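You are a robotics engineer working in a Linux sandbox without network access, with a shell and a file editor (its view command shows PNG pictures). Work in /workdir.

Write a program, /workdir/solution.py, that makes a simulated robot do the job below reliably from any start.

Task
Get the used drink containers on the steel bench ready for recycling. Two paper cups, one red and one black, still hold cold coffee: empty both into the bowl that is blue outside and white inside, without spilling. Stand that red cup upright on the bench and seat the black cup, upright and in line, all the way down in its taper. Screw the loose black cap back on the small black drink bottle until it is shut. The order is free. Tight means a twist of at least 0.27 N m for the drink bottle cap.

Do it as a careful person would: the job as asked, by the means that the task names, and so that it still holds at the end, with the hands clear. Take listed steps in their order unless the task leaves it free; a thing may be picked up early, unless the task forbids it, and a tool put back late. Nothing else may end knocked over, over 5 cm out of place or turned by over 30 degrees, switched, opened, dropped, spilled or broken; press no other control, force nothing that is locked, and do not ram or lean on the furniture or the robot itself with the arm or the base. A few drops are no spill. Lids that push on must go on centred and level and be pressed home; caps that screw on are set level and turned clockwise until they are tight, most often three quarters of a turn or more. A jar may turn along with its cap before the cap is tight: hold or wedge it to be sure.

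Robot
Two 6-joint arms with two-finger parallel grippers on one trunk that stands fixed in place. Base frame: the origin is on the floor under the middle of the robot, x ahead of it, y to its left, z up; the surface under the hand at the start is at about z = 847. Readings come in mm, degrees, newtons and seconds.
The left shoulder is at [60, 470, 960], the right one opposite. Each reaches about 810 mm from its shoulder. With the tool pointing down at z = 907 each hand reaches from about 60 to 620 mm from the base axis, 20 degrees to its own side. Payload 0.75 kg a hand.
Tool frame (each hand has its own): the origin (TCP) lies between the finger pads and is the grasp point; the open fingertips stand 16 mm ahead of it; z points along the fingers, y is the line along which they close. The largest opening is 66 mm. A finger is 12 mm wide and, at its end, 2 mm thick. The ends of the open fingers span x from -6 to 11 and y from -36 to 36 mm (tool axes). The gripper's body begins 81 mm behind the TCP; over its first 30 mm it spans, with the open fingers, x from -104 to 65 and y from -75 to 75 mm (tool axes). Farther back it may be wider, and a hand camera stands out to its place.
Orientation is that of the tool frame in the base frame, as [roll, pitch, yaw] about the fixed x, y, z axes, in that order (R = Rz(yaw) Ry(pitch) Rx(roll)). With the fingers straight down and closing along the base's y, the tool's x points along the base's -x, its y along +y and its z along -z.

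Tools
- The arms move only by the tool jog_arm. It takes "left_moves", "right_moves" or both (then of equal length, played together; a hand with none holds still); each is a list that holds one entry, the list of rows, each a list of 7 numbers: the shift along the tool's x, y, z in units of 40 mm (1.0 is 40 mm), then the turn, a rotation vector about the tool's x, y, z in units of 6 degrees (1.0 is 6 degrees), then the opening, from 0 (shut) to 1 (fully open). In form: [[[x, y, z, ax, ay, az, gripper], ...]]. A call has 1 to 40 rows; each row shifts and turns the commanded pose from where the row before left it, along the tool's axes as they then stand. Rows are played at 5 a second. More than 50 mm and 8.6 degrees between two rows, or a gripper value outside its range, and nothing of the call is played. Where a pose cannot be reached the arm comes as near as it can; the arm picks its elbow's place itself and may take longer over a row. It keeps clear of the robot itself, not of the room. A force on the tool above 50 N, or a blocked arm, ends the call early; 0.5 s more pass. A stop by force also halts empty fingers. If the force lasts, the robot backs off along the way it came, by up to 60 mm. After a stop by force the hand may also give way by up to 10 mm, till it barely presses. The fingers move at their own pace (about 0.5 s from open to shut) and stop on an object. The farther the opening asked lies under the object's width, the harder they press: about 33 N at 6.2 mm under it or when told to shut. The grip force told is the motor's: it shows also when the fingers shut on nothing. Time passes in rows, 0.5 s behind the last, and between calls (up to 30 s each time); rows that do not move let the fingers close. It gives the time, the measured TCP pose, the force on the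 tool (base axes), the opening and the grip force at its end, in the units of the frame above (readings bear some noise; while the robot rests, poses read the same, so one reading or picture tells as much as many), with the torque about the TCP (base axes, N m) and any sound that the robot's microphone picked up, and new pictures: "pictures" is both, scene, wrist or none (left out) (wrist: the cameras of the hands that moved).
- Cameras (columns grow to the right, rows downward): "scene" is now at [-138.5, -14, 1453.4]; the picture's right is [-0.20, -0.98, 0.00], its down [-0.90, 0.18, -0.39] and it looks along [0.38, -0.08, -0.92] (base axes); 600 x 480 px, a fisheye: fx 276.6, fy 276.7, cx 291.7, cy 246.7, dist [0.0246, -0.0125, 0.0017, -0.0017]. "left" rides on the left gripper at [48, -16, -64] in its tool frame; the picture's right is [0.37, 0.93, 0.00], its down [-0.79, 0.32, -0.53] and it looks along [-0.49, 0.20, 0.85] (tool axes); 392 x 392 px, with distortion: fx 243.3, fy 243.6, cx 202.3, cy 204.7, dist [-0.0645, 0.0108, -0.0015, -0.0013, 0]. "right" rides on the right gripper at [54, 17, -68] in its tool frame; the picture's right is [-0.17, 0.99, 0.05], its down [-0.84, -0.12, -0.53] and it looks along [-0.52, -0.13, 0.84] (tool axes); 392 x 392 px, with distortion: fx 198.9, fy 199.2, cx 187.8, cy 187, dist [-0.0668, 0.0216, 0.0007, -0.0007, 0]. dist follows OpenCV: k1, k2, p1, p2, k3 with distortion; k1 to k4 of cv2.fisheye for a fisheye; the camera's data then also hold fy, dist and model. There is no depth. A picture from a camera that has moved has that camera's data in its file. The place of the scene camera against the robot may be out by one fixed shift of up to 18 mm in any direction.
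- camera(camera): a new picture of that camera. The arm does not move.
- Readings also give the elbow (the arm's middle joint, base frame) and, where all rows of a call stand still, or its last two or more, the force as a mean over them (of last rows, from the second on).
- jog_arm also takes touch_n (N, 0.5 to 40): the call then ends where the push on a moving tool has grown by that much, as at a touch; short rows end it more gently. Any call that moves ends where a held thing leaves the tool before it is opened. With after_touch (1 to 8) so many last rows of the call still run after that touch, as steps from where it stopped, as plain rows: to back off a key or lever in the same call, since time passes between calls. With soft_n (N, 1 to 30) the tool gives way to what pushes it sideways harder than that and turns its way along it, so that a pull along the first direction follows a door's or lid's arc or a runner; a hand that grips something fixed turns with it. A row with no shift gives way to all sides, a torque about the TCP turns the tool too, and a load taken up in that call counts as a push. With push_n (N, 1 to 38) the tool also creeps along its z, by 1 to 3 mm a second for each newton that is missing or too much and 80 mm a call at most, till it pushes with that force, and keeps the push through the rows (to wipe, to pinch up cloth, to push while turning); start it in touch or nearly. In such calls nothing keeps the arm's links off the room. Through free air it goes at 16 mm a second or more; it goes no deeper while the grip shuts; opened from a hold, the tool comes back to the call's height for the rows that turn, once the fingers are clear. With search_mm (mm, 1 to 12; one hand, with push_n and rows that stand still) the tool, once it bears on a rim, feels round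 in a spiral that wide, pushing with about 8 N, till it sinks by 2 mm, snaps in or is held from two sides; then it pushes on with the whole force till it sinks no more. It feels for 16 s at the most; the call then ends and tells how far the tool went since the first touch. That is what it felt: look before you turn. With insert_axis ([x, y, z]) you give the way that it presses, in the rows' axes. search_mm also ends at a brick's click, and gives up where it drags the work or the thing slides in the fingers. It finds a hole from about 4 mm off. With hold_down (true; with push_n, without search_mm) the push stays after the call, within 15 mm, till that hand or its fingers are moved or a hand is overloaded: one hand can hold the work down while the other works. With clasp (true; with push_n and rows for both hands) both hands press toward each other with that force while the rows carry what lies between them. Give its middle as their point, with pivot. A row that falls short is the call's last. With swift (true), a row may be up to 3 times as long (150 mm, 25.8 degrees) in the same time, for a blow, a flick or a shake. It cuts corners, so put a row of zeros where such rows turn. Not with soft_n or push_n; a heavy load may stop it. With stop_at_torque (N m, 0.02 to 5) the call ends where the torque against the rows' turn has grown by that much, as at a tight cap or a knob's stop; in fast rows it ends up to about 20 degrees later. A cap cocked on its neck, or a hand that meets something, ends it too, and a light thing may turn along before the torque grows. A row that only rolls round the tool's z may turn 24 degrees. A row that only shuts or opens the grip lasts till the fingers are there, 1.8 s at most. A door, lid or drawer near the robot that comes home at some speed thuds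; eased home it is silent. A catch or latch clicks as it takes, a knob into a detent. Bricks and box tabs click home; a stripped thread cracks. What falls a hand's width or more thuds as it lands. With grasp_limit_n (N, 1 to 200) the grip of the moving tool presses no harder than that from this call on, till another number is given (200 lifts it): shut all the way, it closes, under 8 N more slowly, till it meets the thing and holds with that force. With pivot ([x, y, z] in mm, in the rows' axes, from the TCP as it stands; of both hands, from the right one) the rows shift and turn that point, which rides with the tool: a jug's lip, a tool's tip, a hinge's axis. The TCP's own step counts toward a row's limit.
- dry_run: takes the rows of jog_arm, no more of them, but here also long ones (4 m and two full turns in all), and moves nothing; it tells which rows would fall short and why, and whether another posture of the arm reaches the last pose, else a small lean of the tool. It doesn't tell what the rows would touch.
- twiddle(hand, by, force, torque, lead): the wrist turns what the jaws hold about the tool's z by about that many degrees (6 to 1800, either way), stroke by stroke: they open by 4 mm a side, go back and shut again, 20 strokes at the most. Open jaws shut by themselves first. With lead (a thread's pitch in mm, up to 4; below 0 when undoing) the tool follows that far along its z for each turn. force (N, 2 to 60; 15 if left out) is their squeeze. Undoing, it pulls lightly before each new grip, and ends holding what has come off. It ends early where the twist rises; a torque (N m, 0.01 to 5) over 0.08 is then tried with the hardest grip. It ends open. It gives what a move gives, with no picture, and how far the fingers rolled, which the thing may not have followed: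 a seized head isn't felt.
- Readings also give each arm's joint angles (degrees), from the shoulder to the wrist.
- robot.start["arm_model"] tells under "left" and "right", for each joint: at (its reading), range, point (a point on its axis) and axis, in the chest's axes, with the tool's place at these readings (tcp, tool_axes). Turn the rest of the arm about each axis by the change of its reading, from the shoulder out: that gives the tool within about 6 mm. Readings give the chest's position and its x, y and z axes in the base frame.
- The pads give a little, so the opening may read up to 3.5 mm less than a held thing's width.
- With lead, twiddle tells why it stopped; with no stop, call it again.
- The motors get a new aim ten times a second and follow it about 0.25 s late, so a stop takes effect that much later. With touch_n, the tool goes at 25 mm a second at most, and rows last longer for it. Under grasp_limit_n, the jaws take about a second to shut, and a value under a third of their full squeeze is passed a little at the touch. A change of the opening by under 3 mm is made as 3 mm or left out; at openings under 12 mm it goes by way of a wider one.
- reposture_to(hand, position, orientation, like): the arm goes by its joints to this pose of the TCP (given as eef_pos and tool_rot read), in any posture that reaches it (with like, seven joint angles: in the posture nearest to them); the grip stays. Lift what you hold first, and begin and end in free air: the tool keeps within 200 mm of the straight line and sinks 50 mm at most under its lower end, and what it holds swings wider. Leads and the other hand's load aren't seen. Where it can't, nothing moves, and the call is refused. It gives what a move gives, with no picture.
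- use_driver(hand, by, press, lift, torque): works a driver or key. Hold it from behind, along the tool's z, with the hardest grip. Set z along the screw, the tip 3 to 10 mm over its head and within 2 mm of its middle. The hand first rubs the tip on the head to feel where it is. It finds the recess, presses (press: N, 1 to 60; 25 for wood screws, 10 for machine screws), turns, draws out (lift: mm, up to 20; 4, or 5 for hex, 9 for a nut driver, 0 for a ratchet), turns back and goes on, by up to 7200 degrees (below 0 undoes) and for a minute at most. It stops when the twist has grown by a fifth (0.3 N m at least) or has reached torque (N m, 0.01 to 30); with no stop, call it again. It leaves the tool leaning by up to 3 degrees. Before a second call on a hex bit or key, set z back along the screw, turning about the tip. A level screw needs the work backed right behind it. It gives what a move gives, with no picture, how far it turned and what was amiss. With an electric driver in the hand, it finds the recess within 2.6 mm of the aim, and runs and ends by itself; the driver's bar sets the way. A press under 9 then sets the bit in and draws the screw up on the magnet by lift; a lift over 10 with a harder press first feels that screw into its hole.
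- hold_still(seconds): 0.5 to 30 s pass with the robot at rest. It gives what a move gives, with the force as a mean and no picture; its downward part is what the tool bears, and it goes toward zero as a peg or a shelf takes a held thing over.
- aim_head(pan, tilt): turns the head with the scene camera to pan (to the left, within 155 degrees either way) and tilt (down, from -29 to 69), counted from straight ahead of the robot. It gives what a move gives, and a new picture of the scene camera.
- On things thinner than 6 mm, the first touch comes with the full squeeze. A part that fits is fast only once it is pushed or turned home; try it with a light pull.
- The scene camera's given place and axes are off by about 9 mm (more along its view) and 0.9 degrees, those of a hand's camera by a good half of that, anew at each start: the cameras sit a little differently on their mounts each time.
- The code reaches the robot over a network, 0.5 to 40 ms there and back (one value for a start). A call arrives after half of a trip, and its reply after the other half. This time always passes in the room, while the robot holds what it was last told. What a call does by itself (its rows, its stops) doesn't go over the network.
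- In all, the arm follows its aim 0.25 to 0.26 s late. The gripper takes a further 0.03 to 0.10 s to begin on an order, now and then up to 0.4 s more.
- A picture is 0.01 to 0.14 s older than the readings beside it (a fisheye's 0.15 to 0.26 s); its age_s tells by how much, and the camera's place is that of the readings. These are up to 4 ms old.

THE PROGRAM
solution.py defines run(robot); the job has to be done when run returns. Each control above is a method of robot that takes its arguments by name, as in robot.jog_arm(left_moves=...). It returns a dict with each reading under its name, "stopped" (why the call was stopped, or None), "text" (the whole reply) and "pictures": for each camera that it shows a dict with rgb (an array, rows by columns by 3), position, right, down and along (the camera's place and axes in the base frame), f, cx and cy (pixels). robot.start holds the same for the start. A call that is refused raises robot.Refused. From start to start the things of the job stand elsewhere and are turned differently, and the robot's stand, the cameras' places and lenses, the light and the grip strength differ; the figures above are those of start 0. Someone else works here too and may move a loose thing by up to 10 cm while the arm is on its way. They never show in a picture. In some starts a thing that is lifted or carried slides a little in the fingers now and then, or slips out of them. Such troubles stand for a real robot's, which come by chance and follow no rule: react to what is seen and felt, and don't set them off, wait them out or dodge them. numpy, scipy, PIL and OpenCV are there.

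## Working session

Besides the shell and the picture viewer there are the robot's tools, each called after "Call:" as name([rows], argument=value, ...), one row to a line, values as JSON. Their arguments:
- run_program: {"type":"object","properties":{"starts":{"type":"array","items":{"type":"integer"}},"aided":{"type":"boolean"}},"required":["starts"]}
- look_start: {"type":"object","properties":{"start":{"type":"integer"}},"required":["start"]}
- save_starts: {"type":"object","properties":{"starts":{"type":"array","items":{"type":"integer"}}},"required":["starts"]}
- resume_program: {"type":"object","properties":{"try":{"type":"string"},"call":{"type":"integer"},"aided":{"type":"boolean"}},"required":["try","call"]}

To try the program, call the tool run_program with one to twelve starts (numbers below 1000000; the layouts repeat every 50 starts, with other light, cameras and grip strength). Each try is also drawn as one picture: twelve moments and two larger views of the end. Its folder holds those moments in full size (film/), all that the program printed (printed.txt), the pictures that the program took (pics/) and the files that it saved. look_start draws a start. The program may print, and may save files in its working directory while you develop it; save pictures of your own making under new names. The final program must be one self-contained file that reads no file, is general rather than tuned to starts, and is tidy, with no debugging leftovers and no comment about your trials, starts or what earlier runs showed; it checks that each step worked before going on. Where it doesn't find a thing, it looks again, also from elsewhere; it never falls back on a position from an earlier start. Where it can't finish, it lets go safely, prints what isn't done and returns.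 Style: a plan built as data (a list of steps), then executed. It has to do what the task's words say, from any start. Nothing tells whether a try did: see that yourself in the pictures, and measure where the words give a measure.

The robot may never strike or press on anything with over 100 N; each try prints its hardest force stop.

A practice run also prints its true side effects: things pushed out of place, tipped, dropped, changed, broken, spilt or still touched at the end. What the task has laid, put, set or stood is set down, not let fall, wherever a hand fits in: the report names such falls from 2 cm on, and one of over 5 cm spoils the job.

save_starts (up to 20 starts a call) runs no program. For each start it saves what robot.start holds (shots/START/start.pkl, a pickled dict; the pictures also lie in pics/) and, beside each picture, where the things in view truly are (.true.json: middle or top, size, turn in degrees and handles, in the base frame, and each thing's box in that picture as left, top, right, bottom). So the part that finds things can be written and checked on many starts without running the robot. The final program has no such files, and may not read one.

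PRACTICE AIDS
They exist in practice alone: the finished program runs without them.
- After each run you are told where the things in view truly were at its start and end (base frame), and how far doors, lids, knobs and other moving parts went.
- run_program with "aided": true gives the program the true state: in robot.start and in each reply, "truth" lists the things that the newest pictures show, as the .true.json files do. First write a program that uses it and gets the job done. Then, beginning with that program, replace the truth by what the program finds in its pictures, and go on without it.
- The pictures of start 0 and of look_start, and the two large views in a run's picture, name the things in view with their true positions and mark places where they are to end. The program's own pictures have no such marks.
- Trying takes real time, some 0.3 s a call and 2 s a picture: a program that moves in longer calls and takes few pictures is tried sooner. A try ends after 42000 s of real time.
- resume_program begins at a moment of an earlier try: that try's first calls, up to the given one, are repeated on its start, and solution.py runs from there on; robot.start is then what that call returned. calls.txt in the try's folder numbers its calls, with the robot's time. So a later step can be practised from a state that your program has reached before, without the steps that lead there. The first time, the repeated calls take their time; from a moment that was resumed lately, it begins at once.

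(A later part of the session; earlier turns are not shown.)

```bash
cd /workdir && cat src/d_motion.py
```

```text
# ---------------------------------------------------------------- planning ways

LOWEST = np.array([-100, -85, 32, -165, 17, -168])
HIGHEST = np.array([130, 62, 160, 165, 120, 168])
EASE = np.array([10, 10, 15, 12, 9, 10])


def cheapest(options):
    """The option with the least cost, which comes first in each."""
    return min(options, key=first)


def cheapest_refined(options, refine):
    """The cheapest refine(option), tried in the order of the rough costs for as long as these leave hope."""
    best = np.inf, None
    for option in sorted(options, key=first):
        if option[0] >= best[0] - 0.1:
            break
        best = cheapest([best, refine(*option)])
    return best


def straight(a, b):
    distance, angle = a.apart(b)
    return [a.toward(b, part) for part in np.linspace(0, 1, int(max(distance / 15, angle / 4)) + 2)]


class Planner:
    """Judges poses and ways of one arm and its load among the bench, the rack, the things and the other arm."""

    def __init__(self, world, hand, ignore=(), load=None):
        self.world, self.hand = world, hand
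        self.discs = np.vstack([[0, 0, 0, 0]] + [world.shapes[name].discs() + np.r_[world.place(name), 0]
                                                 for name in world.standing if name not in ignore])
        other = world.readings[OTHER[hand]]
        self.other = world.balls(OTHER[hand], other.joints, other.gap)
        self.gap, self.load, self.up = FULL_GAP, np.zeros((0, 3)), None
        load = load or world.held.get(hand)
        if load:
            shape, grip = world.shapes[load[0]], load[1]
            self.gap, self.load, self.up = 2 * shape.radius, grip(shape.rings()), grip.axis

    def clearance(self, q):
        """The room that is left at these joint angles; the body of the arm needs more than fingers and load."""
        balls = self.world.balls(self.hand, q, self.gap)
        balls[FINGER_BALLS:, 3] += 6
        body = balls[FINGER_BALLS:]
        to_room = (np.minimum(body[:, 2] - self.world.bench, self.world.from_rack(body[:, :3]) - 8) - body[:, 3]).min()
        balls = np.vstack([balls, np.column_stack([self.world.tool_at(self.hand, q)(self.load), 0 * self.load[:, 0]])])
        away = balls[:, None, :3] - self.discs[:, :3]
        beside = np.maximum(np.hypot(away[..., 0], away[..., 1]) - self.discs[:, 3], 0)
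        to_things = np.minimum(np.hypot(beside, away[..., 2]).min(1), self.world.from_rack(balls[:, :3]) + 20)
        to_arm = (np.linalg.norm(balls[:, None, :3] - self.other[:, :3], axis=2) - self.other[:, 3]).min(1)
        return min(to_room, (np.minimum(to_things, to_arm) - balls[:, 3]).min())

    def joints(self, poses, lowest=LOWEST, highest=HIGHEST):
        """Joint angles for each pose, or None if one of them isn't comfortably in reach."""
        path = []
        for pose in poses:
            q = self.world.joints_for(self.hand, pose)
            if q is None or (q < lowest).any() or (q > highest).any():
                return None
            path.append(q)

    def cost(self, *poses):
        """Small for poses with room to spare, also in the joints; infinite if one can't be taken."""
        path = self.joints(poses)
        room = -1 if path is None else min(map(self.clearance, path))
        if room < 0 or any(max(a.apart(b)) < 15 for a in poses for b in self.world.blocked):
            return np.inf
        return np.exp(-np.minimum(path - LOWEST, HIGHEST - path) / EASE).max(0).sum() + 2 * np.exp(-room / 9)

    def sweep(self, a, b):
        """Poses along the way of the joints, kept at an even height and with the load upright."""
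        ends = [self.world.joints_for(self.hand, pose) for pose in (a, b)]
        if ends[0] is None or ends[1] is None:
            return [a, b]
        poses = []
        for part in np.linspace(0, 1, int(np.abs(ends[1] - ends[0]).max() / 3) + 2):
            pose = self.world.tool_at(self.hand, ends[0] + part * (ends[1] - ends[0]))
            pose = pose.shifted(Z * (a.toward(b, part).p - pose.p))
            poses.append(pose if self.up is None else pose.turned(swing(pose.R @ self.up, Z), pose.p))
        return poses

    def raised(self, pose, height):
        """A pose lifted to a height, and drawn in toward the shoulder if the arm is too short for that."""
        rise = max(height - pose.p[2], 0)
        pose, inward = pose.shifted(Z * rise), unit(flat(shoulder(self.hand) - pose.p))
        return pose if self.joints([pose]) is not None else pose.shifted(inward * rise / 2)

    def crossings(self, a, b):
        """Ways between two poses: straight, as the joints swing, and bowed to either side."""
        line, aside = straight(a, b), unit(np.cross(Z, b.p - a.p))
        bulges = np.sin(np.linspace(0, np.pi, len(line)))
        return [line, self.sweep(a, b)] + [[pose.shifted(aside * width * bulge) for pose, bulge in zip(line, bulges)]
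                                           for width in (-90, 90) if a.apart(b)[0] > 120]

    def route(self, start, goal):
        """Joint angles along a free way that rises no higher than needed, or None."""
        now = self.world.joints_for(self.hand, start)
        if now is None:
            return None
        needed, limits = min(4.0, self.clearance(now) - 2), (np.minimum(LOWEST, now) - 3, np.maximum(HIGHEST, now) + 3)
        low, high = sorted((start.p[2], goal.p[2]))
        best = np.inf, None
        for rise in sorted((0, 30, 60, 100, 140, 190, 240, high - low)):
            if best[0] < rise / 150:
                break
            a, b = self.raised(start, low + rise), self.raised(goal, low + rise)
            for detour, across in enumerate(self.crossings(a, b)):
                path = self.joints((straight(start, a) + across + straight(b, goal))[3:], *limits)
                if path is not None and np.abs(np.diff(path, axis=0)).max() < 25:
                    room = np.array([self.clearance(q) for q in path])
                    if room.min() >= min(needed, room[-1]):
                        best = cheapest([best, (np.exp(-room / 10).sum() + rise / 150 + detour / 20, path)])
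        return best[1]


# ---------------------------------------------------------------- moving

BRISK, GENTLE, CREEP = 26.0, 13.0, 5.0
FINE = np.array([0.1, 0.1, 0.12, 0.35, 0.25, 0.5])


def friction_lead(hand, q, sense):
    """How far the command must run ahead of joints that move in these senses."""
    wrist_reach = np.linalg.norm(flat(links(hand, q)[1] - shoulder(hand)))
    return np.where(sense > 0, [0.1, -0.15, -0.05, 0.15, 0.05, 0.15],
                    [-0.1, -wrist_reach / 205, -0.75, -0.15, -0.25, -0.15])


def rows_between(a, b, opening):
    distance, angle = a.apart(b)
    count = int(max(distance / 48, angle / 8.3)) + 1
    poses = [a.toward(b, part) for part in np.linspace(0, 1, count + 1)]
    steps = [before.inverse() @ after for before, after in zip(poses, poses[1:])]
    return [np.r_[step.p / 40, turn_vector(step.R) / 6, opening].tolist() for step in steps]


class Arm:
    """Moves one arm so that its tool truly gets to the poses that are asked."""

    def __init__(self, rig, hand):
        self.rig, self.world, self.hand = rig, rig.world, hand
        self.command, self.opening = self.reading.pose, 1.0
        self.sense, self.trim = np.ones(6), np.zeros(6)
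        self.engaged = None

    @property
    def reading(self):
        return self.world.readings[self.hand]

    @property
    def pose(self):
        return self.world.tool(self.hand)

    @property
    def wound(self):
        """How far the last joint is turned, clockwise as seen along the fingers."""
        return -SIDE[self.hand] * self.reading.joints[5]

    def reset_command(self):
        """Make the commanded pose a known one again. The arm must be in free air."""
        pose, like = self.reading.pose, solve_joints(self.hand, self.reading.pose)
        with contextlib.suppress(self.rig.robot.Refused):
            self.rig.call("reposture_to", hand=self.hand, position=pose.p.tolist(), like=np.insert(like, 2, 0).tolist(),
                          orientation=Rotation.from_matrix(pose.R).as_euler("xyz", degrees=True).tolist())
            self.command, self.trim = pose, np.zeros(6)

    def play(self, rows, **options):
        """Play rows; gives the reply if they were cut short."""
        for begin in range(0, len(rows), 40):
            reply = self.rig.call("jog_arm", **{f"{self.hand}_moves": [rows[begin:begin + 40]]}, **options)
            cut_short = reply["stopped"] or "out of reach" in reply["text"]
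            if cut_short:
                self.command = self.reading.pose
            self.rig.check_loads()
            if cut_short:
                return reply
        return None

    def aim(self, path, **options):
        """Go through joint angles, a row for each."""
        rows, last = [], self.reading.joints
        for q in path:
            self.sense = np.where(np.abs(q - last) > 0.06, np.sign(q - last), self.sense)
            command = links(self.hand, q + self.trim + friction_lead(self.hand, q, self.sense))[2]
            rows += rows_between(self.command, command, self.opening)
            self.command, last = command, q
        return self.play(rows, **options)

    def drive(self, path, pace, **options):
        """Follow joint angles at about this many mm a row, easing in and out."""
        path = np.vstack([self.reading.joints, path])
        poses = [links(self.hand, q)[2] for q in path]
        steps = [max(*np.multiply(a.apart(b), (1, 4)), 2 * np.abs(turned).max(), 1e-6)
                 for a, b, turned in zip(poses, poses[1:], np.diff(path, axis=0))]
        run = np.r_[0, np.cumsum(steps)]
        speeds = np.convolve(np.ones(int(run[-1] / pace) + 1), np.ones(3 if run[-1] > 2 * pace else 1))
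        stops = run[-1] * np.cumsum(speeds) / speeds.sum()
        return self.aim(np.column_stack([np.interp(stops, run, q) for q in path.T]), **options)

    def path_through(self, poses):
        path = [self.world.joints_for(self.hand, pose) for pose in poses]
        if any(q is None for q in path):
            raise Trouble(f"the {self.hand} arm can't reach far enough")
        return path

    def slide(self, *goals, pace=CREEP, **options):
        """Go straight from pose to pose."""
        poses = [pose for a, b in zip((self.pose,) + goals, goals) for pose in straight(a, b)[1:]]
        return self.drive(self.path_through(poses), pace, **options)

    def travel(self, goal):
        """Go to a pose round whatever is in the way."""
        for pace in (GENTLE if self.hand in self.world.held else BRISK, GENTLE, CREEP):
            path = Planner(self.world, self.hand).route(self.pose, goal)
            if path is None:
                raise Trouble(f"there is no free way for the {self.hand} arm")
            self.trim *= 0.5
            if not self.drive(path, pace):
                return
        raise Trouble(f"the {self.hand} arm is held up")

    def move_to(self, goal, within=1.3):
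        """Go straight to a pose near by, and work off what friction leaves of the move."""
        start = self.pose
        self.slide(goal)
        for corrections in range(8):
            distance, angle = self.pose.apart(goal)
            trace("settle", self.hand, self.pose.p - goal.p, angle, self.trim)  # DEV
            if max(distance, angle) < within:
                break
            if corrections >= 2 and distance > 6.5:
                self.world.blocked.append(goal)
                self.trim = np.zeros(6)
                self.slide(start)
                raise Trouble(f"something is in the way of the {self.hand} hand")
            miss = self.path_through([goal])[0] - self.reading.joints
            miss *= np.abs(miss) > FINE
            gain = np.where(np.sign(miss) == self.sense, 0.7, 0.4)
            self.trim = np.clip(self.trim + np.clip(gain * miss, -0.6, 0.6), -1.5, 1.5)
            self.aim([self.reading.joints + miss])

    def set_gap(self, gap, **options):
        self.opening = float(np.clip(gap / FULL_GAP, 0, 1))
        self.play([[0.0] * 6 + [self.opening]] * 2, **options)

    def roll(self, angle, about, sink=0.0, step=8.0, **options):
        """Turn about a line along the tool's z, and follow that line by sink."""
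        count = int(np.ceil(abs(angle) / step))
        rest = upright([0, 0, 0])
        row = rest.turned(turn(Z * angle / count), about).shifted(Z * sink / count)
        for _ in range(count):
            self.command = self.command @ row
        return self.play(rows_between(rest, row, self.opening) * count, **options)
```

```bash
cd /workdir && cat src/f_skills.py
```

```text
# ---------------------------------------------------------------- taking and setting down

def grip_at(height, pitch, point):
    """A thing's pose in the frame of a pitched tool, with its axis at that height passing through a tool point."""
    R = tool_axes(0, pitch).T
    return Pose(np.array(point, float) - R @ Z * height, R)


def holding(grip, place, heading):
    """The tool pose that holds a thing upright with its foot at a place."""
    ahead = unit(np.cross(Y, grip.axis))
    R = turn(Z * heading) @ np.array([ahead, np.cross(grip.axis, ahead), grip.axis])
    return Pose(place - R @ grip.p, R)


def backed_off(pose, distance):
    return pose.shifted(-distance * pose.axis)


def headings(hand, place, spread=60):
    return heading_of(place - shoulder(hand)) + np.linspace(-spread, spread, 13)


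CUP_GRIPS = [grip_at(44, pitch, (0, 0, -3)) for pitch in (35, 45)]
STEADYING_GRIP = grip_at(88, 7, (3, 0, 2))
SCREWING_GRIP = grip_at(2.5, 90, (1, 0, FINGERTIP))
GRIPS = {"red cup": CUP_GRIPS, "black cup": CUP_GRIPS,
         "bottle": [STEADYING_GRIP] + [grip_at(100, pitch, (3, 0, 2)) for pitch in (20, 35)],
         "cap": [SCREWING_GRIP] + [grip_at(height, pitch, (2, 0, 14.5)) for height, pitch in ((6.5, 65), (8, 45))]}
SQUEEZE = {"red cup": 5, "black cup": 5, "bottle": 7, "cap": 18}
NARROWEST = {"red cup": 0.0, "black cup": 0.0, "bottle": 41.5, "cap": 0.0}
STAND_OFF, HOVER, LIFT = 150.0, 75.0, 12.0
WORTH_A_MOVE = 1.5


def ways_to(planner, grip, place):
    """The cost of each heading at which a hand might get to a thing at a place, and away again."""
    spread = 130 if grip.axis[2] < -0.95 else 60
    return [(planner.cost(*(backed_off(holding(grip, place, heading), d) for d in (0, HOVER))), heading)
            for heading in headings(planner.hand, place, spread)]


def reach_cost(world, hand, name, grip, place=None):
    return cheapest(ways_to(Planner(world, hand, [name]), grip, world.place(name) if place is None else place))[0]


def best_taking(world, hand, name, grip, onward=None):
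    """The cost and the heading for taking a thing, such that it can be carried on to a tool pose."""
    place, laden = world.place(name), Planner(world, hand, [name], (name, grip))

    def carried_on(cost, heading):
        stuck = onward and laden.route(holding(grip, place + Z * LIFT, heading), onward) is None
        return np.inf if stuck else cost, heading

    return cheapest_refined(ways_to(Planner(world, hand, [name]), grip, place), carried_on)


def best_reached(arm, options, pose_for):
    """The cost and the choice of the cheapest option to whose pose an arm has a free way."""
    planner = Planner(arm.world, arm.hand)
    return cheapest_refined(options, lambda cost, choice: (
        np.inf if planner.route(arm.pose, pose_for(choice)) is None else cost, choice))


def approach(rig, hand, name, grip, heading):
    """Bring the open fingers round a thing in stages, looking before each; gives up if it isn't where it was."""
    world, arm, place = rig.world, rig.arms[hand], rig.world.place(name)

    def stage(back):
        return backed_off(holding(grip, world.place(name), heading), back)

    with contextlib.suppress(Trouble):
        if Planner(world, hand).cost(stage(STAND_OFF)) < np.inf:
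            arm.travel(stage(STAND_OFF))
            rig.look(hand)
    if not world.stands_at(name, place):
        return False
    hover, seen = stage(HOVER), False
    arm.travel(hover)
    for back in (HOVER / 2, 0, 0):
        world.loosen(name, 1.5)
        seen = rig.look(hand).get(name, seen)
        if not (seen and world.stands_at(name, place)):
            arm.slide(hover, pace=GENTLE)
            arm.engaged = None
            return False
        arm.engaged = name
        arm.move_to(stage(back))
    return True


def close_on(rig, hand, name, grip, onward=None):
    """Grip a standing thing; gives its pose in the tool frame."""
    world, arm, shape = rig.world, rig.arms[hand], rig.world.shapes[name]
    if arm.engaged:
        raise Trouble(f"the {hand} hand isn't free")
    arm.set_gap(2 * shape.radius + 18)
    for _ in range(3):
        cost, heading = best_taking(world, hand, name, grip, onward)
        if cost == np.inf:
            raise Trouble(f"the {hand} hand can't get at the {name}")
        if approach(rig, hand, name, grip, heading):
            seen = arm.pose.inverse() @ upright(world.place(name))
            arm.set_gap(NARROWEST[name], grasp_limit_n=SQUEEZE[name])
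            if abs(arm.reading.gap / shape.radius - 1.75) > 0.4:
                raise Trouble(f"the fingers missed the {name}")
            return seen.shifted(-Y * seen(shape.middle))
        rig.look("scene")
        if name not in world.standing:
            break
    raise Trouble(f"the {hand} hand doesn't see the {name} where it should be")


def take(rig, hand, name, grip, onward=None):
    arm = rig.arms[hand]
    rig.world.held[hand] = name, close_on(rig, hand, name, grip, onward)
    rig.world.forget(name)
    arm.slide(arm.pose.shifted(Z * LIFT))
    return check_grip(rig, hand)


def check_grip(rig, hand, around=True):
    """Look at what a hand holds, and past it if asked; gives the thing's pose in the tool frame."""
    world, view = rig.world, rig.picture(hand)
    name, grip = world.held[hand]
    world.held[hand] = name, world.sight_in_hand(view, name, grip) or grip
    if around:
        rig.study(view)
    return world.held[hand][1]


def lower_to_touch(arm, pose, most, lag=4.5):
    """Sink from a pose by so much at most; tells whether something held the arm back by lag before that."""
    for depth in np.arange(4, most + 1, 3):
        arm.slide(pose.shifted(-Z * depth))
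        trace("touch", depth, pose.p[2] - arm.pose.p[2])  # DEV
        if pose.p[2] - arm.pose.p[2] < depth - lag:
            arm.slide(arm.pose.shifted(-Z * 1.5))
            return True
    return False


def let_go(rig, hand, back=HOVER):
    arm = rig.arms[hand]
    name, arm.engaged = arm.engaged, None
    rig.world.held.pop(hand, None)
    arm.set_gap(2 * rig.world.shapes[name].radius + 18)
    while back > 25 and Planner(rig.world, hand).joints([backed_off(arm.pose, back)]) is None:
        back -= 10
    arm.slide(backed_off(arm.pose, back), pace=GENTLE)


def set_down(rig, hand, spot):
    world, arm = rig.world, rig.arms[hand]
    name, grip = world.held[hand]
    hovering = functools.partial(holding, grip, spot + Z * (LIFT + 6))
    rig.look("scene")
    cost, heading = best_reached(arm, ways_to(Planner(world, hand), grip, spot), hovering)
    if cost == np.inf or not world.has_room(name, spot, 8):
        raise Trouble(f"the {name} can't be carried to its place")
    arm.travel(hovering(heading))
    grip = check_grip(rig, hand)
    rig.look("scene")
    above = holding(grip, flat(spot) + Z * (world.bench + 5), heading)
    if Planner(world, hand).cost(above) == np.inf or not world.has_room(name, spot, 8):
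        raise Trouble(f"there is no room to set down the {name}")
    arm.move_to(above)
    lower_to_touch(arm, above, 10)
    world.put(name, (arm.pose @ grip).p, 4.0)
    let_go(rig, hand)
    if not rig.look(hand).get(name):
        raise Trouble(f"the {name} isn't standing where it was set down")


def put_away(rig, hand, cost_at=lambda spot: 0.0):
    """Set what a hand holds down near by, where that is easy and cost_at is small."""
    world, planner = rig.world, Planner(rig.world, hand)
    name, grip = world.held[hand]

    def judged(_, cost, ways, spot):
        carrying, _ = best_reached(rig.arms[hand], ways, functools.partial(holding, grip, spot + Z * (LIFT + 6)))
        return cost + carrying + min(cost_at(spot), 20), spot

    spots = [(np.linalg.norm(spot - world.place(name)) / 800, ways_to(planner, grip, spot), spot)
             for spot in rig.free_spots(name, world)]
    cost, spot = cheapest_refined([(cost + cheapest(ways)[0], cost, ways, spot) for cost, ways, spot in spots], judged)
    trace("put", name, cost, spot)  # DEV
    if cost == np.inf:
        raise Trouble(f"there is no place to set down the {name}")
    set_down(rig, hand, spot)


@dataclass
class Shift:
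    """Where a thing is to stand, and how it gets there if it has to be moved."""
    name: str
    spot: np.ndarray
    hand: str = None
    grip: Pose = None
    onward: Pose = None


def plan_shift(rig, world, name, cost_at, hindrance=lambda spot: 0.0):
    """The cost and the shift that have a thing stand where cost_at and hindrance are small.

    hindrance takes longer to work out, and is least with the thing gone: at the spot None.
    """
    place, least = world.place(name), hindrance(None)
    hindrance_at = functools.cache(lambda *spot: hindrance(np.array(spot)) - least)

    def judged(cost, shift):
        if shift.hand and hindrance_at(*shift.spot) < np.inf:
            cost += (best_taking(world, shift.hand, name, shift.grip, shift.onward)[0]
                     - reach_cost(world, shift.hand, name, shift.grip)) / 2
        return cost + hindrance_at(*shift.spot), shift

    staying = cheapest_refined([(cost_at(place) + least, Shift(name, place))], judged)
    if staying[0] <= least + WORTH_A_MOVE:
        return staying
    spots = [(cost_at(spot) + least + WORTH_A_MOVE + np.linalg.norm(spot - place) / 800, spot)
             for spot in rig.free_spots(name, world)]
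    options = []
    for hand, grip in itertools.product(HANDS, GRIPS[name]):
        taking, planner = reach_cost(world, hand, name, grip), Planner(world, hand, [name])
        for cost, spot in spots:
            if cost + taking / 2 < staying[0]:
                ways = ways_to(planner, grip, spot)
                for putting, heading in (cheapest(ways[:6]), cheapest(ways[6:])):
                    shift = Shift(name, spot, hand, grip, holding(grip, spot + Z * (LIFT + 6), heading))
                    options.append((cost + (taking + putting) / 2, shift))
    return cheapest([staying, cheapest_refined([option for option in options if option[0] < staying[0]], judged)])


def carry_out(rig, cost, shift):
    trace("shift", cost, *([shift.name, shift.hand, shift.spot] if shift else [0, 0]))  # DEV
    if cost == np.inf:
        raise Trouble("the things can't be brought within reach")
    if shift.hand:
        take(rig, shift.hand, shift.name, shift.grip, shift.onward)
        set_down(rig, shift.hand, shift.spot)
        rig.park(shift.hand)
```

```bash
cd /workdir && sed 's/TEXT stops so far.*//' runs/041_start56/out.txt | sed 's/  */ /g' | awk '/ c17 /,/ c34 /' | grep -v "sight.*\(bowl\|cup\|bottle\)" | cut -c1-170
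```

```text
 c17 picture v6 right
 c18 t30 w37/2 r 13r z1161.5 F [13.2 0.2 9.5] gap 66.10 0.00 
 c19 t30 w38/2 reposture_to r 0r {'hand': 'right', 'position': [302.2, -470.4, 1161.5], 'like': [0.0710975837949328, -19.49024254431632, 0.0, 90.3223568364605, -0.2117824
 mount right 1.00 [1.5 3.1 0.1]
 sight v0 scene cap ag 0.68 seen 1.00 chi 1 [-0.0 3.1 4.5 2.2 2.7 -3.0] 
 sight v4 right cap ag 0.19 seen 1.00 chi 31 [ 12.3 -23.2 -15.6 2.5 2.4 2.2] MISS
 sight v5 right cap ag 0.40 seen 1.00 chi 9 [ 5.9 -17.9 4.3 0.6 1.4 2.2] UNSUITED MISS
 sight v6 right cap ag 0.28 seen 1.00 chi 4 [ 0.0 -5.1 5.4 2.7 3.6 4.2] MISS
 sight v1 left cap ag 0.00 seen 0.36 chi 3 [-39.3 -34.7 -11.6 0.0 0.0 0.0] UNSUITED MISS
 sight v2 left cap ag 1.00 seen 0.66 chi 16 [-36.1 -35.4 -23.7 -1.3 -0.1 -0.2] 
 sight v4 right cap ag 1.00 seen 1.00 chi 3 [ 9.3 -6.0 1.9 3.7 -0.6 0.0] 
 sight v5 right cap ag 1.00 seen 1.00 chi 1 [ 1.7 0.2 1.0 1.9 -0.2 0.5] 
 sight v6 right cap ag 1.00 seen 1.00 chi 1 [ 1.0 -0.6 1.6 1.8 -1.9 -1.6] 
 sight v7 right cap ag 1.00 seen 0.70 chi 2 [-1.0 -2.0 -0.8 2.2 -2.1 -1.2] 
 candidate cap [403.5 -91.2 852.6] 1.98
 sight v0 scene cap ag 0.84 seen 1.00 chi 18 [ -0.9 0.6 0.2 -14.2 -2.0 2.2] UNSUITED MISS
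 sight v3 left cap ag 0.41 seen 1.00 chi 6 [ 4.1 -8.8 -2.9 4.6 -4.4 -4.3] UNSUITED MISS
 sight v8 left cap ag 0.70 seen 1.00 chi 13 [-1.0 0.0 11.3 9.0 5.1 5.4] UNSUITED MISS
 sight v4 right cap ag 0.97 seen 1.00 chi 10 [ 1.6 -29.9 51.2 2.9 2.7 2.4] 
 sight v5 right cap ag 0.79 seen 1.00 chi 4 [-27.3 3.0 16.6 1.1 -3.3 -4.4] 
 sight v6 right cap ag 0.72 seen 1.00 chi 5 [ 6.7 29.6 11.4 6.9 -4.7 -3.5] UNSUITED MISS
 sight v0 scene cap ag 1.00 seen 1.00 chi 21 [-30.3 -34.3 2.5 11.5 -1.2 1.2] UNSUITED MISS
 sight v4 right cap ag 0.68 seen 1.00 chi 31 [ 15.7 29.3 -40.8 -3.3 3.5 2.2] UNSUITED MISS
 sight v5 right cap ag 0.87 seen 0.66 chi 23 [34.1 28.3 -4.5 5.3 1.7 4.5] UNSUITED MISS
 sight v6 right cap ag 0.76 seen 1.00 chi 11 [-47.6 13.5 -5.2 -5.0 -0.8 -1.9] UNSUITED MISS
 sight v0 scene cap ag 0.72 seen 1.00 chi 43 [ 5.1 -1.3 12.3 -22.1 -3.2 3.6] MISS
 sight v2 left cap ag 0.72 seen 1.00 chi 71 [-2.9 4.4 15.0 21.0 -2.0 -5.0] MISS
 sight v3 left cap ag 0.24 seen 1.00 chi 2 [-3.1 -9.6 -5.6 4.6 -0.9 -0.6] MISS
 sight v8 left cap ag 0.45 seen 1.00 chi 6 [-3.3 -6.8 1.4 7.5 3.8 4.1] MISS
 sight v4 right cap ag 0.79 seen 1.00 chi 41 [-33.4 6.8 20.5 16.5 4.4 5.5] MISS
 sight v5 right cap ag 0.74 seen 1.00 chi 2 [-7.9 6.8 14.4 14.2 3.7 10.8] 
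 sight v6 right cap ag 0.82 seen 1.00 chi 21 [-30.4 -13.6 -4.7 4.6 5.6 6.7] 
 sight v1 left cap ag 0.54 seen 1.00 chi 2 [ 2.7 2.0 -3.7 -1.9 3.3 2.7] MISS
 sight v0 scene cap ag 0.44 seen 1.00 chi 10 [ 11.8 35.2 -10.0 2.0 0.3 -0.4] MISS
 sight v3 left cap ag 0.95 seen 1.00 chi 5 [-25.1 -6.9 -4.5 4.4 -0.1 0.3] 
 sight v4 right cap ag 0.34 seen 1.00 chi 13 [-6.7 22.4 6.9 0.1 -2.7 -2.1] MISS
 sight v5 right cap ag 0.14 seen 1.00 chi 5 [ -4.5 -12.9 -2.4 -2.0 -0.4 -1.4] UNSUITED MISS
 sight v6 right cap ag 0.35 seen 1.00 chi 10 [-4.1 15.8 2.0 5.8 -2.5 -1.3] MISS
 sight v3 left cap ag 0.60 seen 1.00 chi 15 [ 28.6 20.8 -15.1 5.4 -2.6 -2.4] UNSUITED MISS
 sight v6 right cap ag 0.85 seen 1.00 chi 12 [-18.5 28.4 -0.9 -5.3 4.5 3.4] UNSUITED MISS
 sight v2 left cap ag 1.00 seen 0.65 chi 0 [-0.4 0.1 5.4 1.8 0.2 0.3] 
 sight v4 right cap ag 1.00 seen 1.00 chi 1 [-0.9 -0.8 2.7 3.9 -0.7 0.0] 
 sight v5 right cap ag 1.00 seen 1.00 chi 1 [ 0.9 -0.4 1.7 2.2 -0.3 0.4] 
 sight v6 right cap ag 1.00 seen 1.00 chi 1 [ 1.1 0.2 2.5 1.8 -1.9 -1.5] 
 sight v7 right cap ag 1.00 seen 0.69 chi 2 [-0.5 -2.4 -1.1 2.1 -2.1 -1.2] 
 candidate cap [395.7 -91.8 853.1] 2.17
 sight v2 left cap ag 0.93 seen 1.00 chi 26 [ 49.2 19.1 -16.5 4.4 -4.5 -8.6] UNSUITED MISS
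 sight v0 scene cap ag 0.95 seen 1.00 chi 12 [ -8.3 -30.9 -18.1 -3.4 2.2 -2.4] UNSUITED MISS
 sight v1 left cap ag 0.78 seen 1.00 chi 24 [ 36.5 8.6 -41.6 2.4 6.4 5.9] UNSUITED MISS
 sight v3 left cap ag 0.80 seen 1.00 chi 8 [22.5 15.4 21.7 -6.4 -2.1 -2.7] UNSUITED MISS
 sight v5 right cap ag 0.69 seen 0.88 chi 24 [ 4.5 28.5 -11.3 7.9 -3.4 -1.9] UNSUITED MISS
 sight v6 right cap ag 0.74 seen 1.00 chi 17 [-2.5 34.2 9.9 -7.9 4.2 2.6] UNSUITED MISS
 sight v2 left cap ag 0.42 seen 0.66 chi 2 [-4.7 1.8 -6.0 3.6 -2.6 -5.0] UNSUITED MISS
 sight v0 scene cap ag 0.81 seen 1.00 chi 18 [-22.6 -32.8 6.7 11.9 2.9 -3.2] UNSUITED MISS
 sight v1 left cap ag 0.36 seen 0.55 chi 1 [-1.2 -4.3 -3.1 0.3 -3.6 -3.1] UNSUITED MISS
 sight v3 left cap ag 0.55 seen 1.00 chi 6 [31.0 8.2 23.7 -3.6 -2.0 -2.4] UNSUITED MISS
 sight v4 right cap ag 0.66 seen 1.00 chi 16 [-45.0 34.9 3.7 -1.0 2.6 1.8] UNSUITED MISS
 sight v5 right cap ag 1.00 seen 1.00 chi 18 [-48.9 36.0 15.4 -3.3 0.7 -0.3] UNSUITED MISS
 sight v6 right cap ag 0.79 seen 1.00 chi 11 [-3.9 32.3 3.7 -4.4 -0.5 -1.5] UNSUITED MISS
 sight v7 right cap ag 0.90 seen 0.51 chi 17 [ -8.4 34.7 -12.9 -7.9 -2.7 -2.7] UNSUITED MISS
 sight v3 left cap ag 0.54 seen 1.00 chi 2 [18.6 -1.9 3.1 2.4 -1.7 -1.6] MISS
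 sight v0 scene cap ag 0.62 seen 0.10 chi 1 [ 13.5 -10.3 7.0 -0.0 -0.0 0.0] UNSUITED MISS
 sight v1 left cap ag 0.46 seen 1.00 chi 4 [-9.4 -0.3 6.7 6.9 1.0 1.7] MISS
 sight v2 left cap ag 0.40 seen 1.00 chi 12 [-54.5 5.3 8.6 2.2 -0.5 -1.1] UNSUITED MISS
 sight v3 left cap ag 0.46 seen 0.51 chi 1 [-1.8 2.5 -4.2 -3.8 -0.6 -1.0] MISS
 sight v0 scene cap ag 0.41 seen 1.00 chi 6 [-10.7 25.6 -5.1 2.3 -0.0 0.0] UNSUITED MISS
 sight v8 left cap ag 0.46 seen 1.00 chi 2 [-0.7 -1.9 19.3 -2.0 -0.3 -0.5] MISS
 sight v4 right cap ag 0.72 seen 1.00 chi 15 [-3.3 46.2 -1.0 0.4 2.0 1.6] 
 sight v5 right cap ag 0.81 seen 1.00 chi 1 [-8.0 -2.3 -7.8 15.3 -1.0 3.8] 
 sight v6 right cap ag 0.74 seen 1.00 chi 33 [ -0.4 -15.8 -1.1 3.0 -10.8 -9.7] MISS
 sight v3 left cap ag 0.32 seen 0.79 chi 1 [ 3.5 -3.0 3.4 -0.9 -2.8 -3.0] UNSUITED MISS
 sight v0 scene cap ag 0.31 seen 1.00 chi 2 [-11.9 13.2 -5.5 -0.8 -0.8 0.9] UNSUITED MISS
 sight v1 left cap ag 0.30 seen 1.00 chi 3 [ -0.3 -19.8 -4.3 -1.4 0.2 -0.0] UNSUITED MISS
 sight v2 left cap ag 0.28 seen 0.86 chi 3 [ -7.8 -13.9 -2.0 1.4 -0.4 -0.7] UNSUITED MISS
 sight v8 left cap ag 0.25 seen 1.00 chi 2 [ 7.8 -16.2 -3.5 0.4 -0.3 -0.3] UNSUITED MISS
 sight v4 right cap ag 0.43 seen 0.46 chi 19 [ 10.5 34.9 -19.8 0.0 1.5 1.1] UNSUITED MISS
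 sight v6 right cap ag 0.65 seen 0.42 chi 2 [16.5 -6.5 2.2 3.2 -1.5 -0.9] UNSUITED MISS
 sight v8 left cap ag 0.57 seen 1.00 chi 33 [ 2.8 2.7 6.9 13.1 -9.2 -6.5] MISS
 sight v0 scene cap ag 0.69 seen 1.00 chi 3 [-3.2 2.8 -3.9 0.4 4.6 -5.1] 
 sight v1 left cap ag 0.17 seen 1.00 chi 5 [-8.8 11.6 10.1 -1.2 -1.1 -1.1] UNSUITED MISS
 sight v4 right cap ag 0.68 seen 1.00 chi 1 [ 9.8 -1.1 -5.0 10.7 1.8 2.8] 
 sight v6 right cap ag 0.93 seen 1.00 chi 2 [13.5 -1.2 -7.1 7.6 0.5 2.1] 
 candidate cap [692.6 483.3 853.7] 0.39
 sight v8 left cap ag 0.40 seen 1.00 chi 1 [-0.4 -4.5 -1.4 -4.1 1.1 0.5] UNSUITED MISS
 sight v0 scene cap ag 0.57 seen 1.00 chi 30 [-32.6 26.9 2.2 -3.1 12.0 -13.2] MISS
 sight v3 left cap ag 0.36 seen 0.56 chi 1 [ 0.5 9.2 -3.1 0.1 0.8 0.9] MISS
 sight v4 right cap ag 0.78 seen 1.00 chi 13 [-25.8 -9.8 -5.4 -9.0 -6.4 -6.0] 
 sight v5 right cap ag 0.72 seen 1.00 chi 2 [-12.4 4.5 23.4 -0.3 -5.5 -8.0] 
 sight v6 right cap ag 0.88 seen 1.00 chi 24 [-11.6 17.1 22.4 -11.6 -1.4 -3.9] 
 candidate cap [823.3 199.3 854.0] 0.27
 sight v8 left cap ag 0.49 seen 1.00 chi 1 [ 3.8 -2.4 8.3 -2.0 1.5 1.1] UNSUITED MISS
 sight v0 scene cap ag 0.56 seen 1.00 chi 3 [14.4 5.8 6.8 4.1 -0.3 0.4] UNSUITED MISS
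 sight v1 left cap ag 0.44 seen 1.00 chi 5 [-21.4 -3.0 12.2 0.3 -2.3 -2.0] UNSUITED MISS
 sight v4 right cap ag 0.41 seen 1.00 chi 5 [-2.1 2.0 -3.4 7.5 0.5 1.3] MISS
 sight v0 scene cap ag 0.46 seen 1.00 chi 10 [-45.5 -7.1 -1.0 -1.1 3.2 -3.6] MISS
 sight v5 right cap ag 0.35 seen 1.00 chi 8 [16.5 21.8 35.9 0.7 0.4 0.9] MISS
 sight v4 right cap ag 0.35 seen 1.00 chi 4 [ 0.7 1.0 -3.6 6.1 -4.7 -2.7] MISS
 sight v0 scene cap ag 0.38 seen 1.00 chi 1 [-1.5 4.7 -2.1 -1.1 2.5 -2.7] MISS
 sight v5 right cap ag 0.31 seen 0.44 chi 8 [ -8.9 -27.2 -11.0 -3.7 0.6 -0.5] UNSUITED MISS
 sight v6 right cap ag 0.25 seen 1.00 chi 1 [ 12.6 -11.9 -4.5 0.2 1.0 1.0] UNSUITED MISS
 sight v7 right cap ag 0.26 seen 0.72 chi 4 [-19.4 -12.1 1.9 1.5 2.7 2.0] UNSUITED MISS
 sight v5 right cap ag 0.46 seen 1.00 chi 2 [ 0.2 -1.4 5.3 -3.7 -0.9 -2.6] MISS
 sight v0 scene cap ag 0.47 seen 1.00 chi 6 [ 24.3 16.1 -21.6 -1.0 3.3 -3.6] MISS
 sight v2 left cap ag 0.35 seen 0.50 chi 12 [ 23.5 -32.1 -11.7 -0.2 0.7 1.3] MISS
 sight v4 right cap ag 0.24 seen 1.00 chi 12 [ -8.7 -41.9 -17.5 5.1 0.7 1.2] UNSUITED MISS
 sight v6 right cap ag 0.17 seen 1.00 chi 5 [ 16.4 -4.1 -16.6 -2.9 -0.4 -1.0] MISS
 sight v6 right cap ag 0.52 seen 0.55 chi 0 [-3.0 1.5 -4.1 0.2 0.0 0.1] MISS
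 sight v0 scene cap ag 0.46 seen 1.00 chi 19 [-54.6 25.8 -12.7 -0.8 3.4 -3.7] MISS
 sight v2 left cap ag 0.19 seen 1.00 chi 21 [ 44.2 -25.7 16.7 1.1 -0.1 -0.3] UNSUITED MISS
 sight v4 right cap ag 0.42 seen 1.00 chi 14 [ 27.5 -20.6 -18.0 -9.6 1.7 -0.0] MISS
 sight v5 right cap ag 0.41 seen 1.00 chi 2 [ 6.2 -6.4 7.0 -2.0 0.1 -0.6] MISS
 sight v6 right cap ag 0.48 seen 0.53 chi 1 [ 2.5 2.5 3.7 -3.5 0.7 -0.1] MISS
 sight v0 scene cap ag 0.19 seen 1.00 chi 16 [-16.5 48.1 -29.8 -0.8 -1.4 1.6] MISS
 sight v8 left cap ag 0.46 seen 0.35 chi 22 [ 52.6 1.6 -22.7 6.0 0.1 0.7] MISS
 sight v5 right cap ag 0.34 seen 0.51 chi 12 [ 10.8 -35.4 -35.3 -4.6 0.6 -1.0] UNSUITED MISS
 sight v6 right cap ag 0.34 seen 1.00 chi 27 [ 1.3 -38.7 11.5 5.6 6.2 7.5] MISS
 sight v0 scene cap ag 0.68 seen 1.00 chi 13 [40.9 10.7 19.9 -2.4 -3.8 4.2] 
 sight v4 right cap ag 0.42 seen 0.39 chi 24 [-13.9 18.3 14.5 0.5 0.2 0.2] UNSUITED MISS
 sight v5 right cap ag 0.36 seen 1.00 chi 12 [ 1.1 -19.6 3.2 -1.4 2.4 2.8] UNSUITED MISS
 sight v7 right cap ag 0.47 seen 1.00 chi 10 [ 4.0 -4.4 5.6 6.4 7.3 5.7] UNSUITED MISS
 sight v0 scene cap ag 0.56 seen 1.00 chi 8 [ 5.2 27.5 -1.0 0.4 5.0 -5.5] UNSUITED MISS
 sight v4 right cap ag 0.40 seen 1.00 chi 8 [-36.1 -15.6 -22.7 0.7 -1.2 -0.8] MISS
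 sight v7 right cap ag 0.38 seen 1.00 chi 0 [-0.9 1.3 -1.1 1.7 -0.1 0.1] MISS
 sight v0 scene cap ag 0.42 seen 1.00 chi 9 [ 7.2 35.9 -12.7 2.2 -0.4 0.5] MISS
 sight v4 right cap ag 0.58 seen 0.56 chi 5 [-11.4 -30.5 -20.9 1.8 -0.2 0.1] 
STEP 19 set the cap on the bottle
 c20 picture v9 scene
 shift 2.58 bottle None [317.5 -62.9 853.2]
 c21 picture v10 scene
 shift 1.85 cap right [ 425.0 -150.0 853.3]
 c22 t50 w96/20 r 2r z1161.2 F [ 0.3 -0.5 4.5] gap 48.10 0.00 
 c23 t54 w100/20 r 18r z1004.5 F [-14.4 -10.4 -5.4] gap 48.10 0.10 
 c24 picture v11 right
 sight v11 right cap ag 1.00 seen 1.00 chi 6 [ 3.4 3.0 2.0 1.3 -0.7 -0.7] 
 c25 t56 w102/20 r 5r z937.3 F [3.6 1.2 6.6] gap 48.10 0.10 
 c26 picture v12 right
 sight v12 right cap ag 1.00 seen 1.00 chi 1 [ 0.7 1.1 -2.7 0.4 -0.4 -0.6] 
 c27 t58 w105/20 r 10r z904.7 F [3.4 2.1 7.0] gap 48.10 0.20 
 settle right [ 0.3 -0.1 0.9] 0.28 [0.0 0.0 0.0 0.0 0.0 0.0]
 c28 picture v13 right
 sight v13 right cap ag 1.00 seen 1.00 chi 2 [ 0.7 1.4 -4.0 1.1 -0.5 -0.4] 
 c29 t61 w108/20 r 10r z872.2 F [ 0.4 -3.9 11.6] gap 48.40 1.40 
 settle right [ 1.2 -2.8 1.6] 0.22 [0.0 0.0 0.0 0.0 0.0 0.0]
 c30 t62 w109/20 r 1r z872.2 F [-18.5 -21.1 7.4] gap 48.70 2.60 
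 settle right [ 1.5 -2.6 1.7] 0.21 [ 0.2 0.2 -0.1 0.3 -0.2 0.0]
 c31 t62 w110/20 r 1r z872.2 F [-15.1 -21.5 11.2] gap 49.00 3.00 
 settle right [ 1.4 -2.3 1.7] 0.57 [ 0.4 0.4 -0.1 0.5 -0.4 0.0]
 c32 t63 w111/20 r 1r z872.1 F [ -7.5 -18.2 15.3] gap 49.30 4.40 
 settle right [ 1.7 -2.1 1.6] 0.21 [ 0.6 0.6 -0.1 0.5 -0.7 0.3]
 c33 t64 w111/20 r 1r z872.1 F [-14.4 -24.7 15.7] gap 49.30 4.20 
 settle right [ 1.7 -2.1 1.6] 0.22 [ 0.7 0.8 -0.1 0.5 -0.9 0.3]
 c34 t64 w112/20 r 1r z872.1 F [-14.9 -27.7 17.0] gap 49.30 4.50 
```

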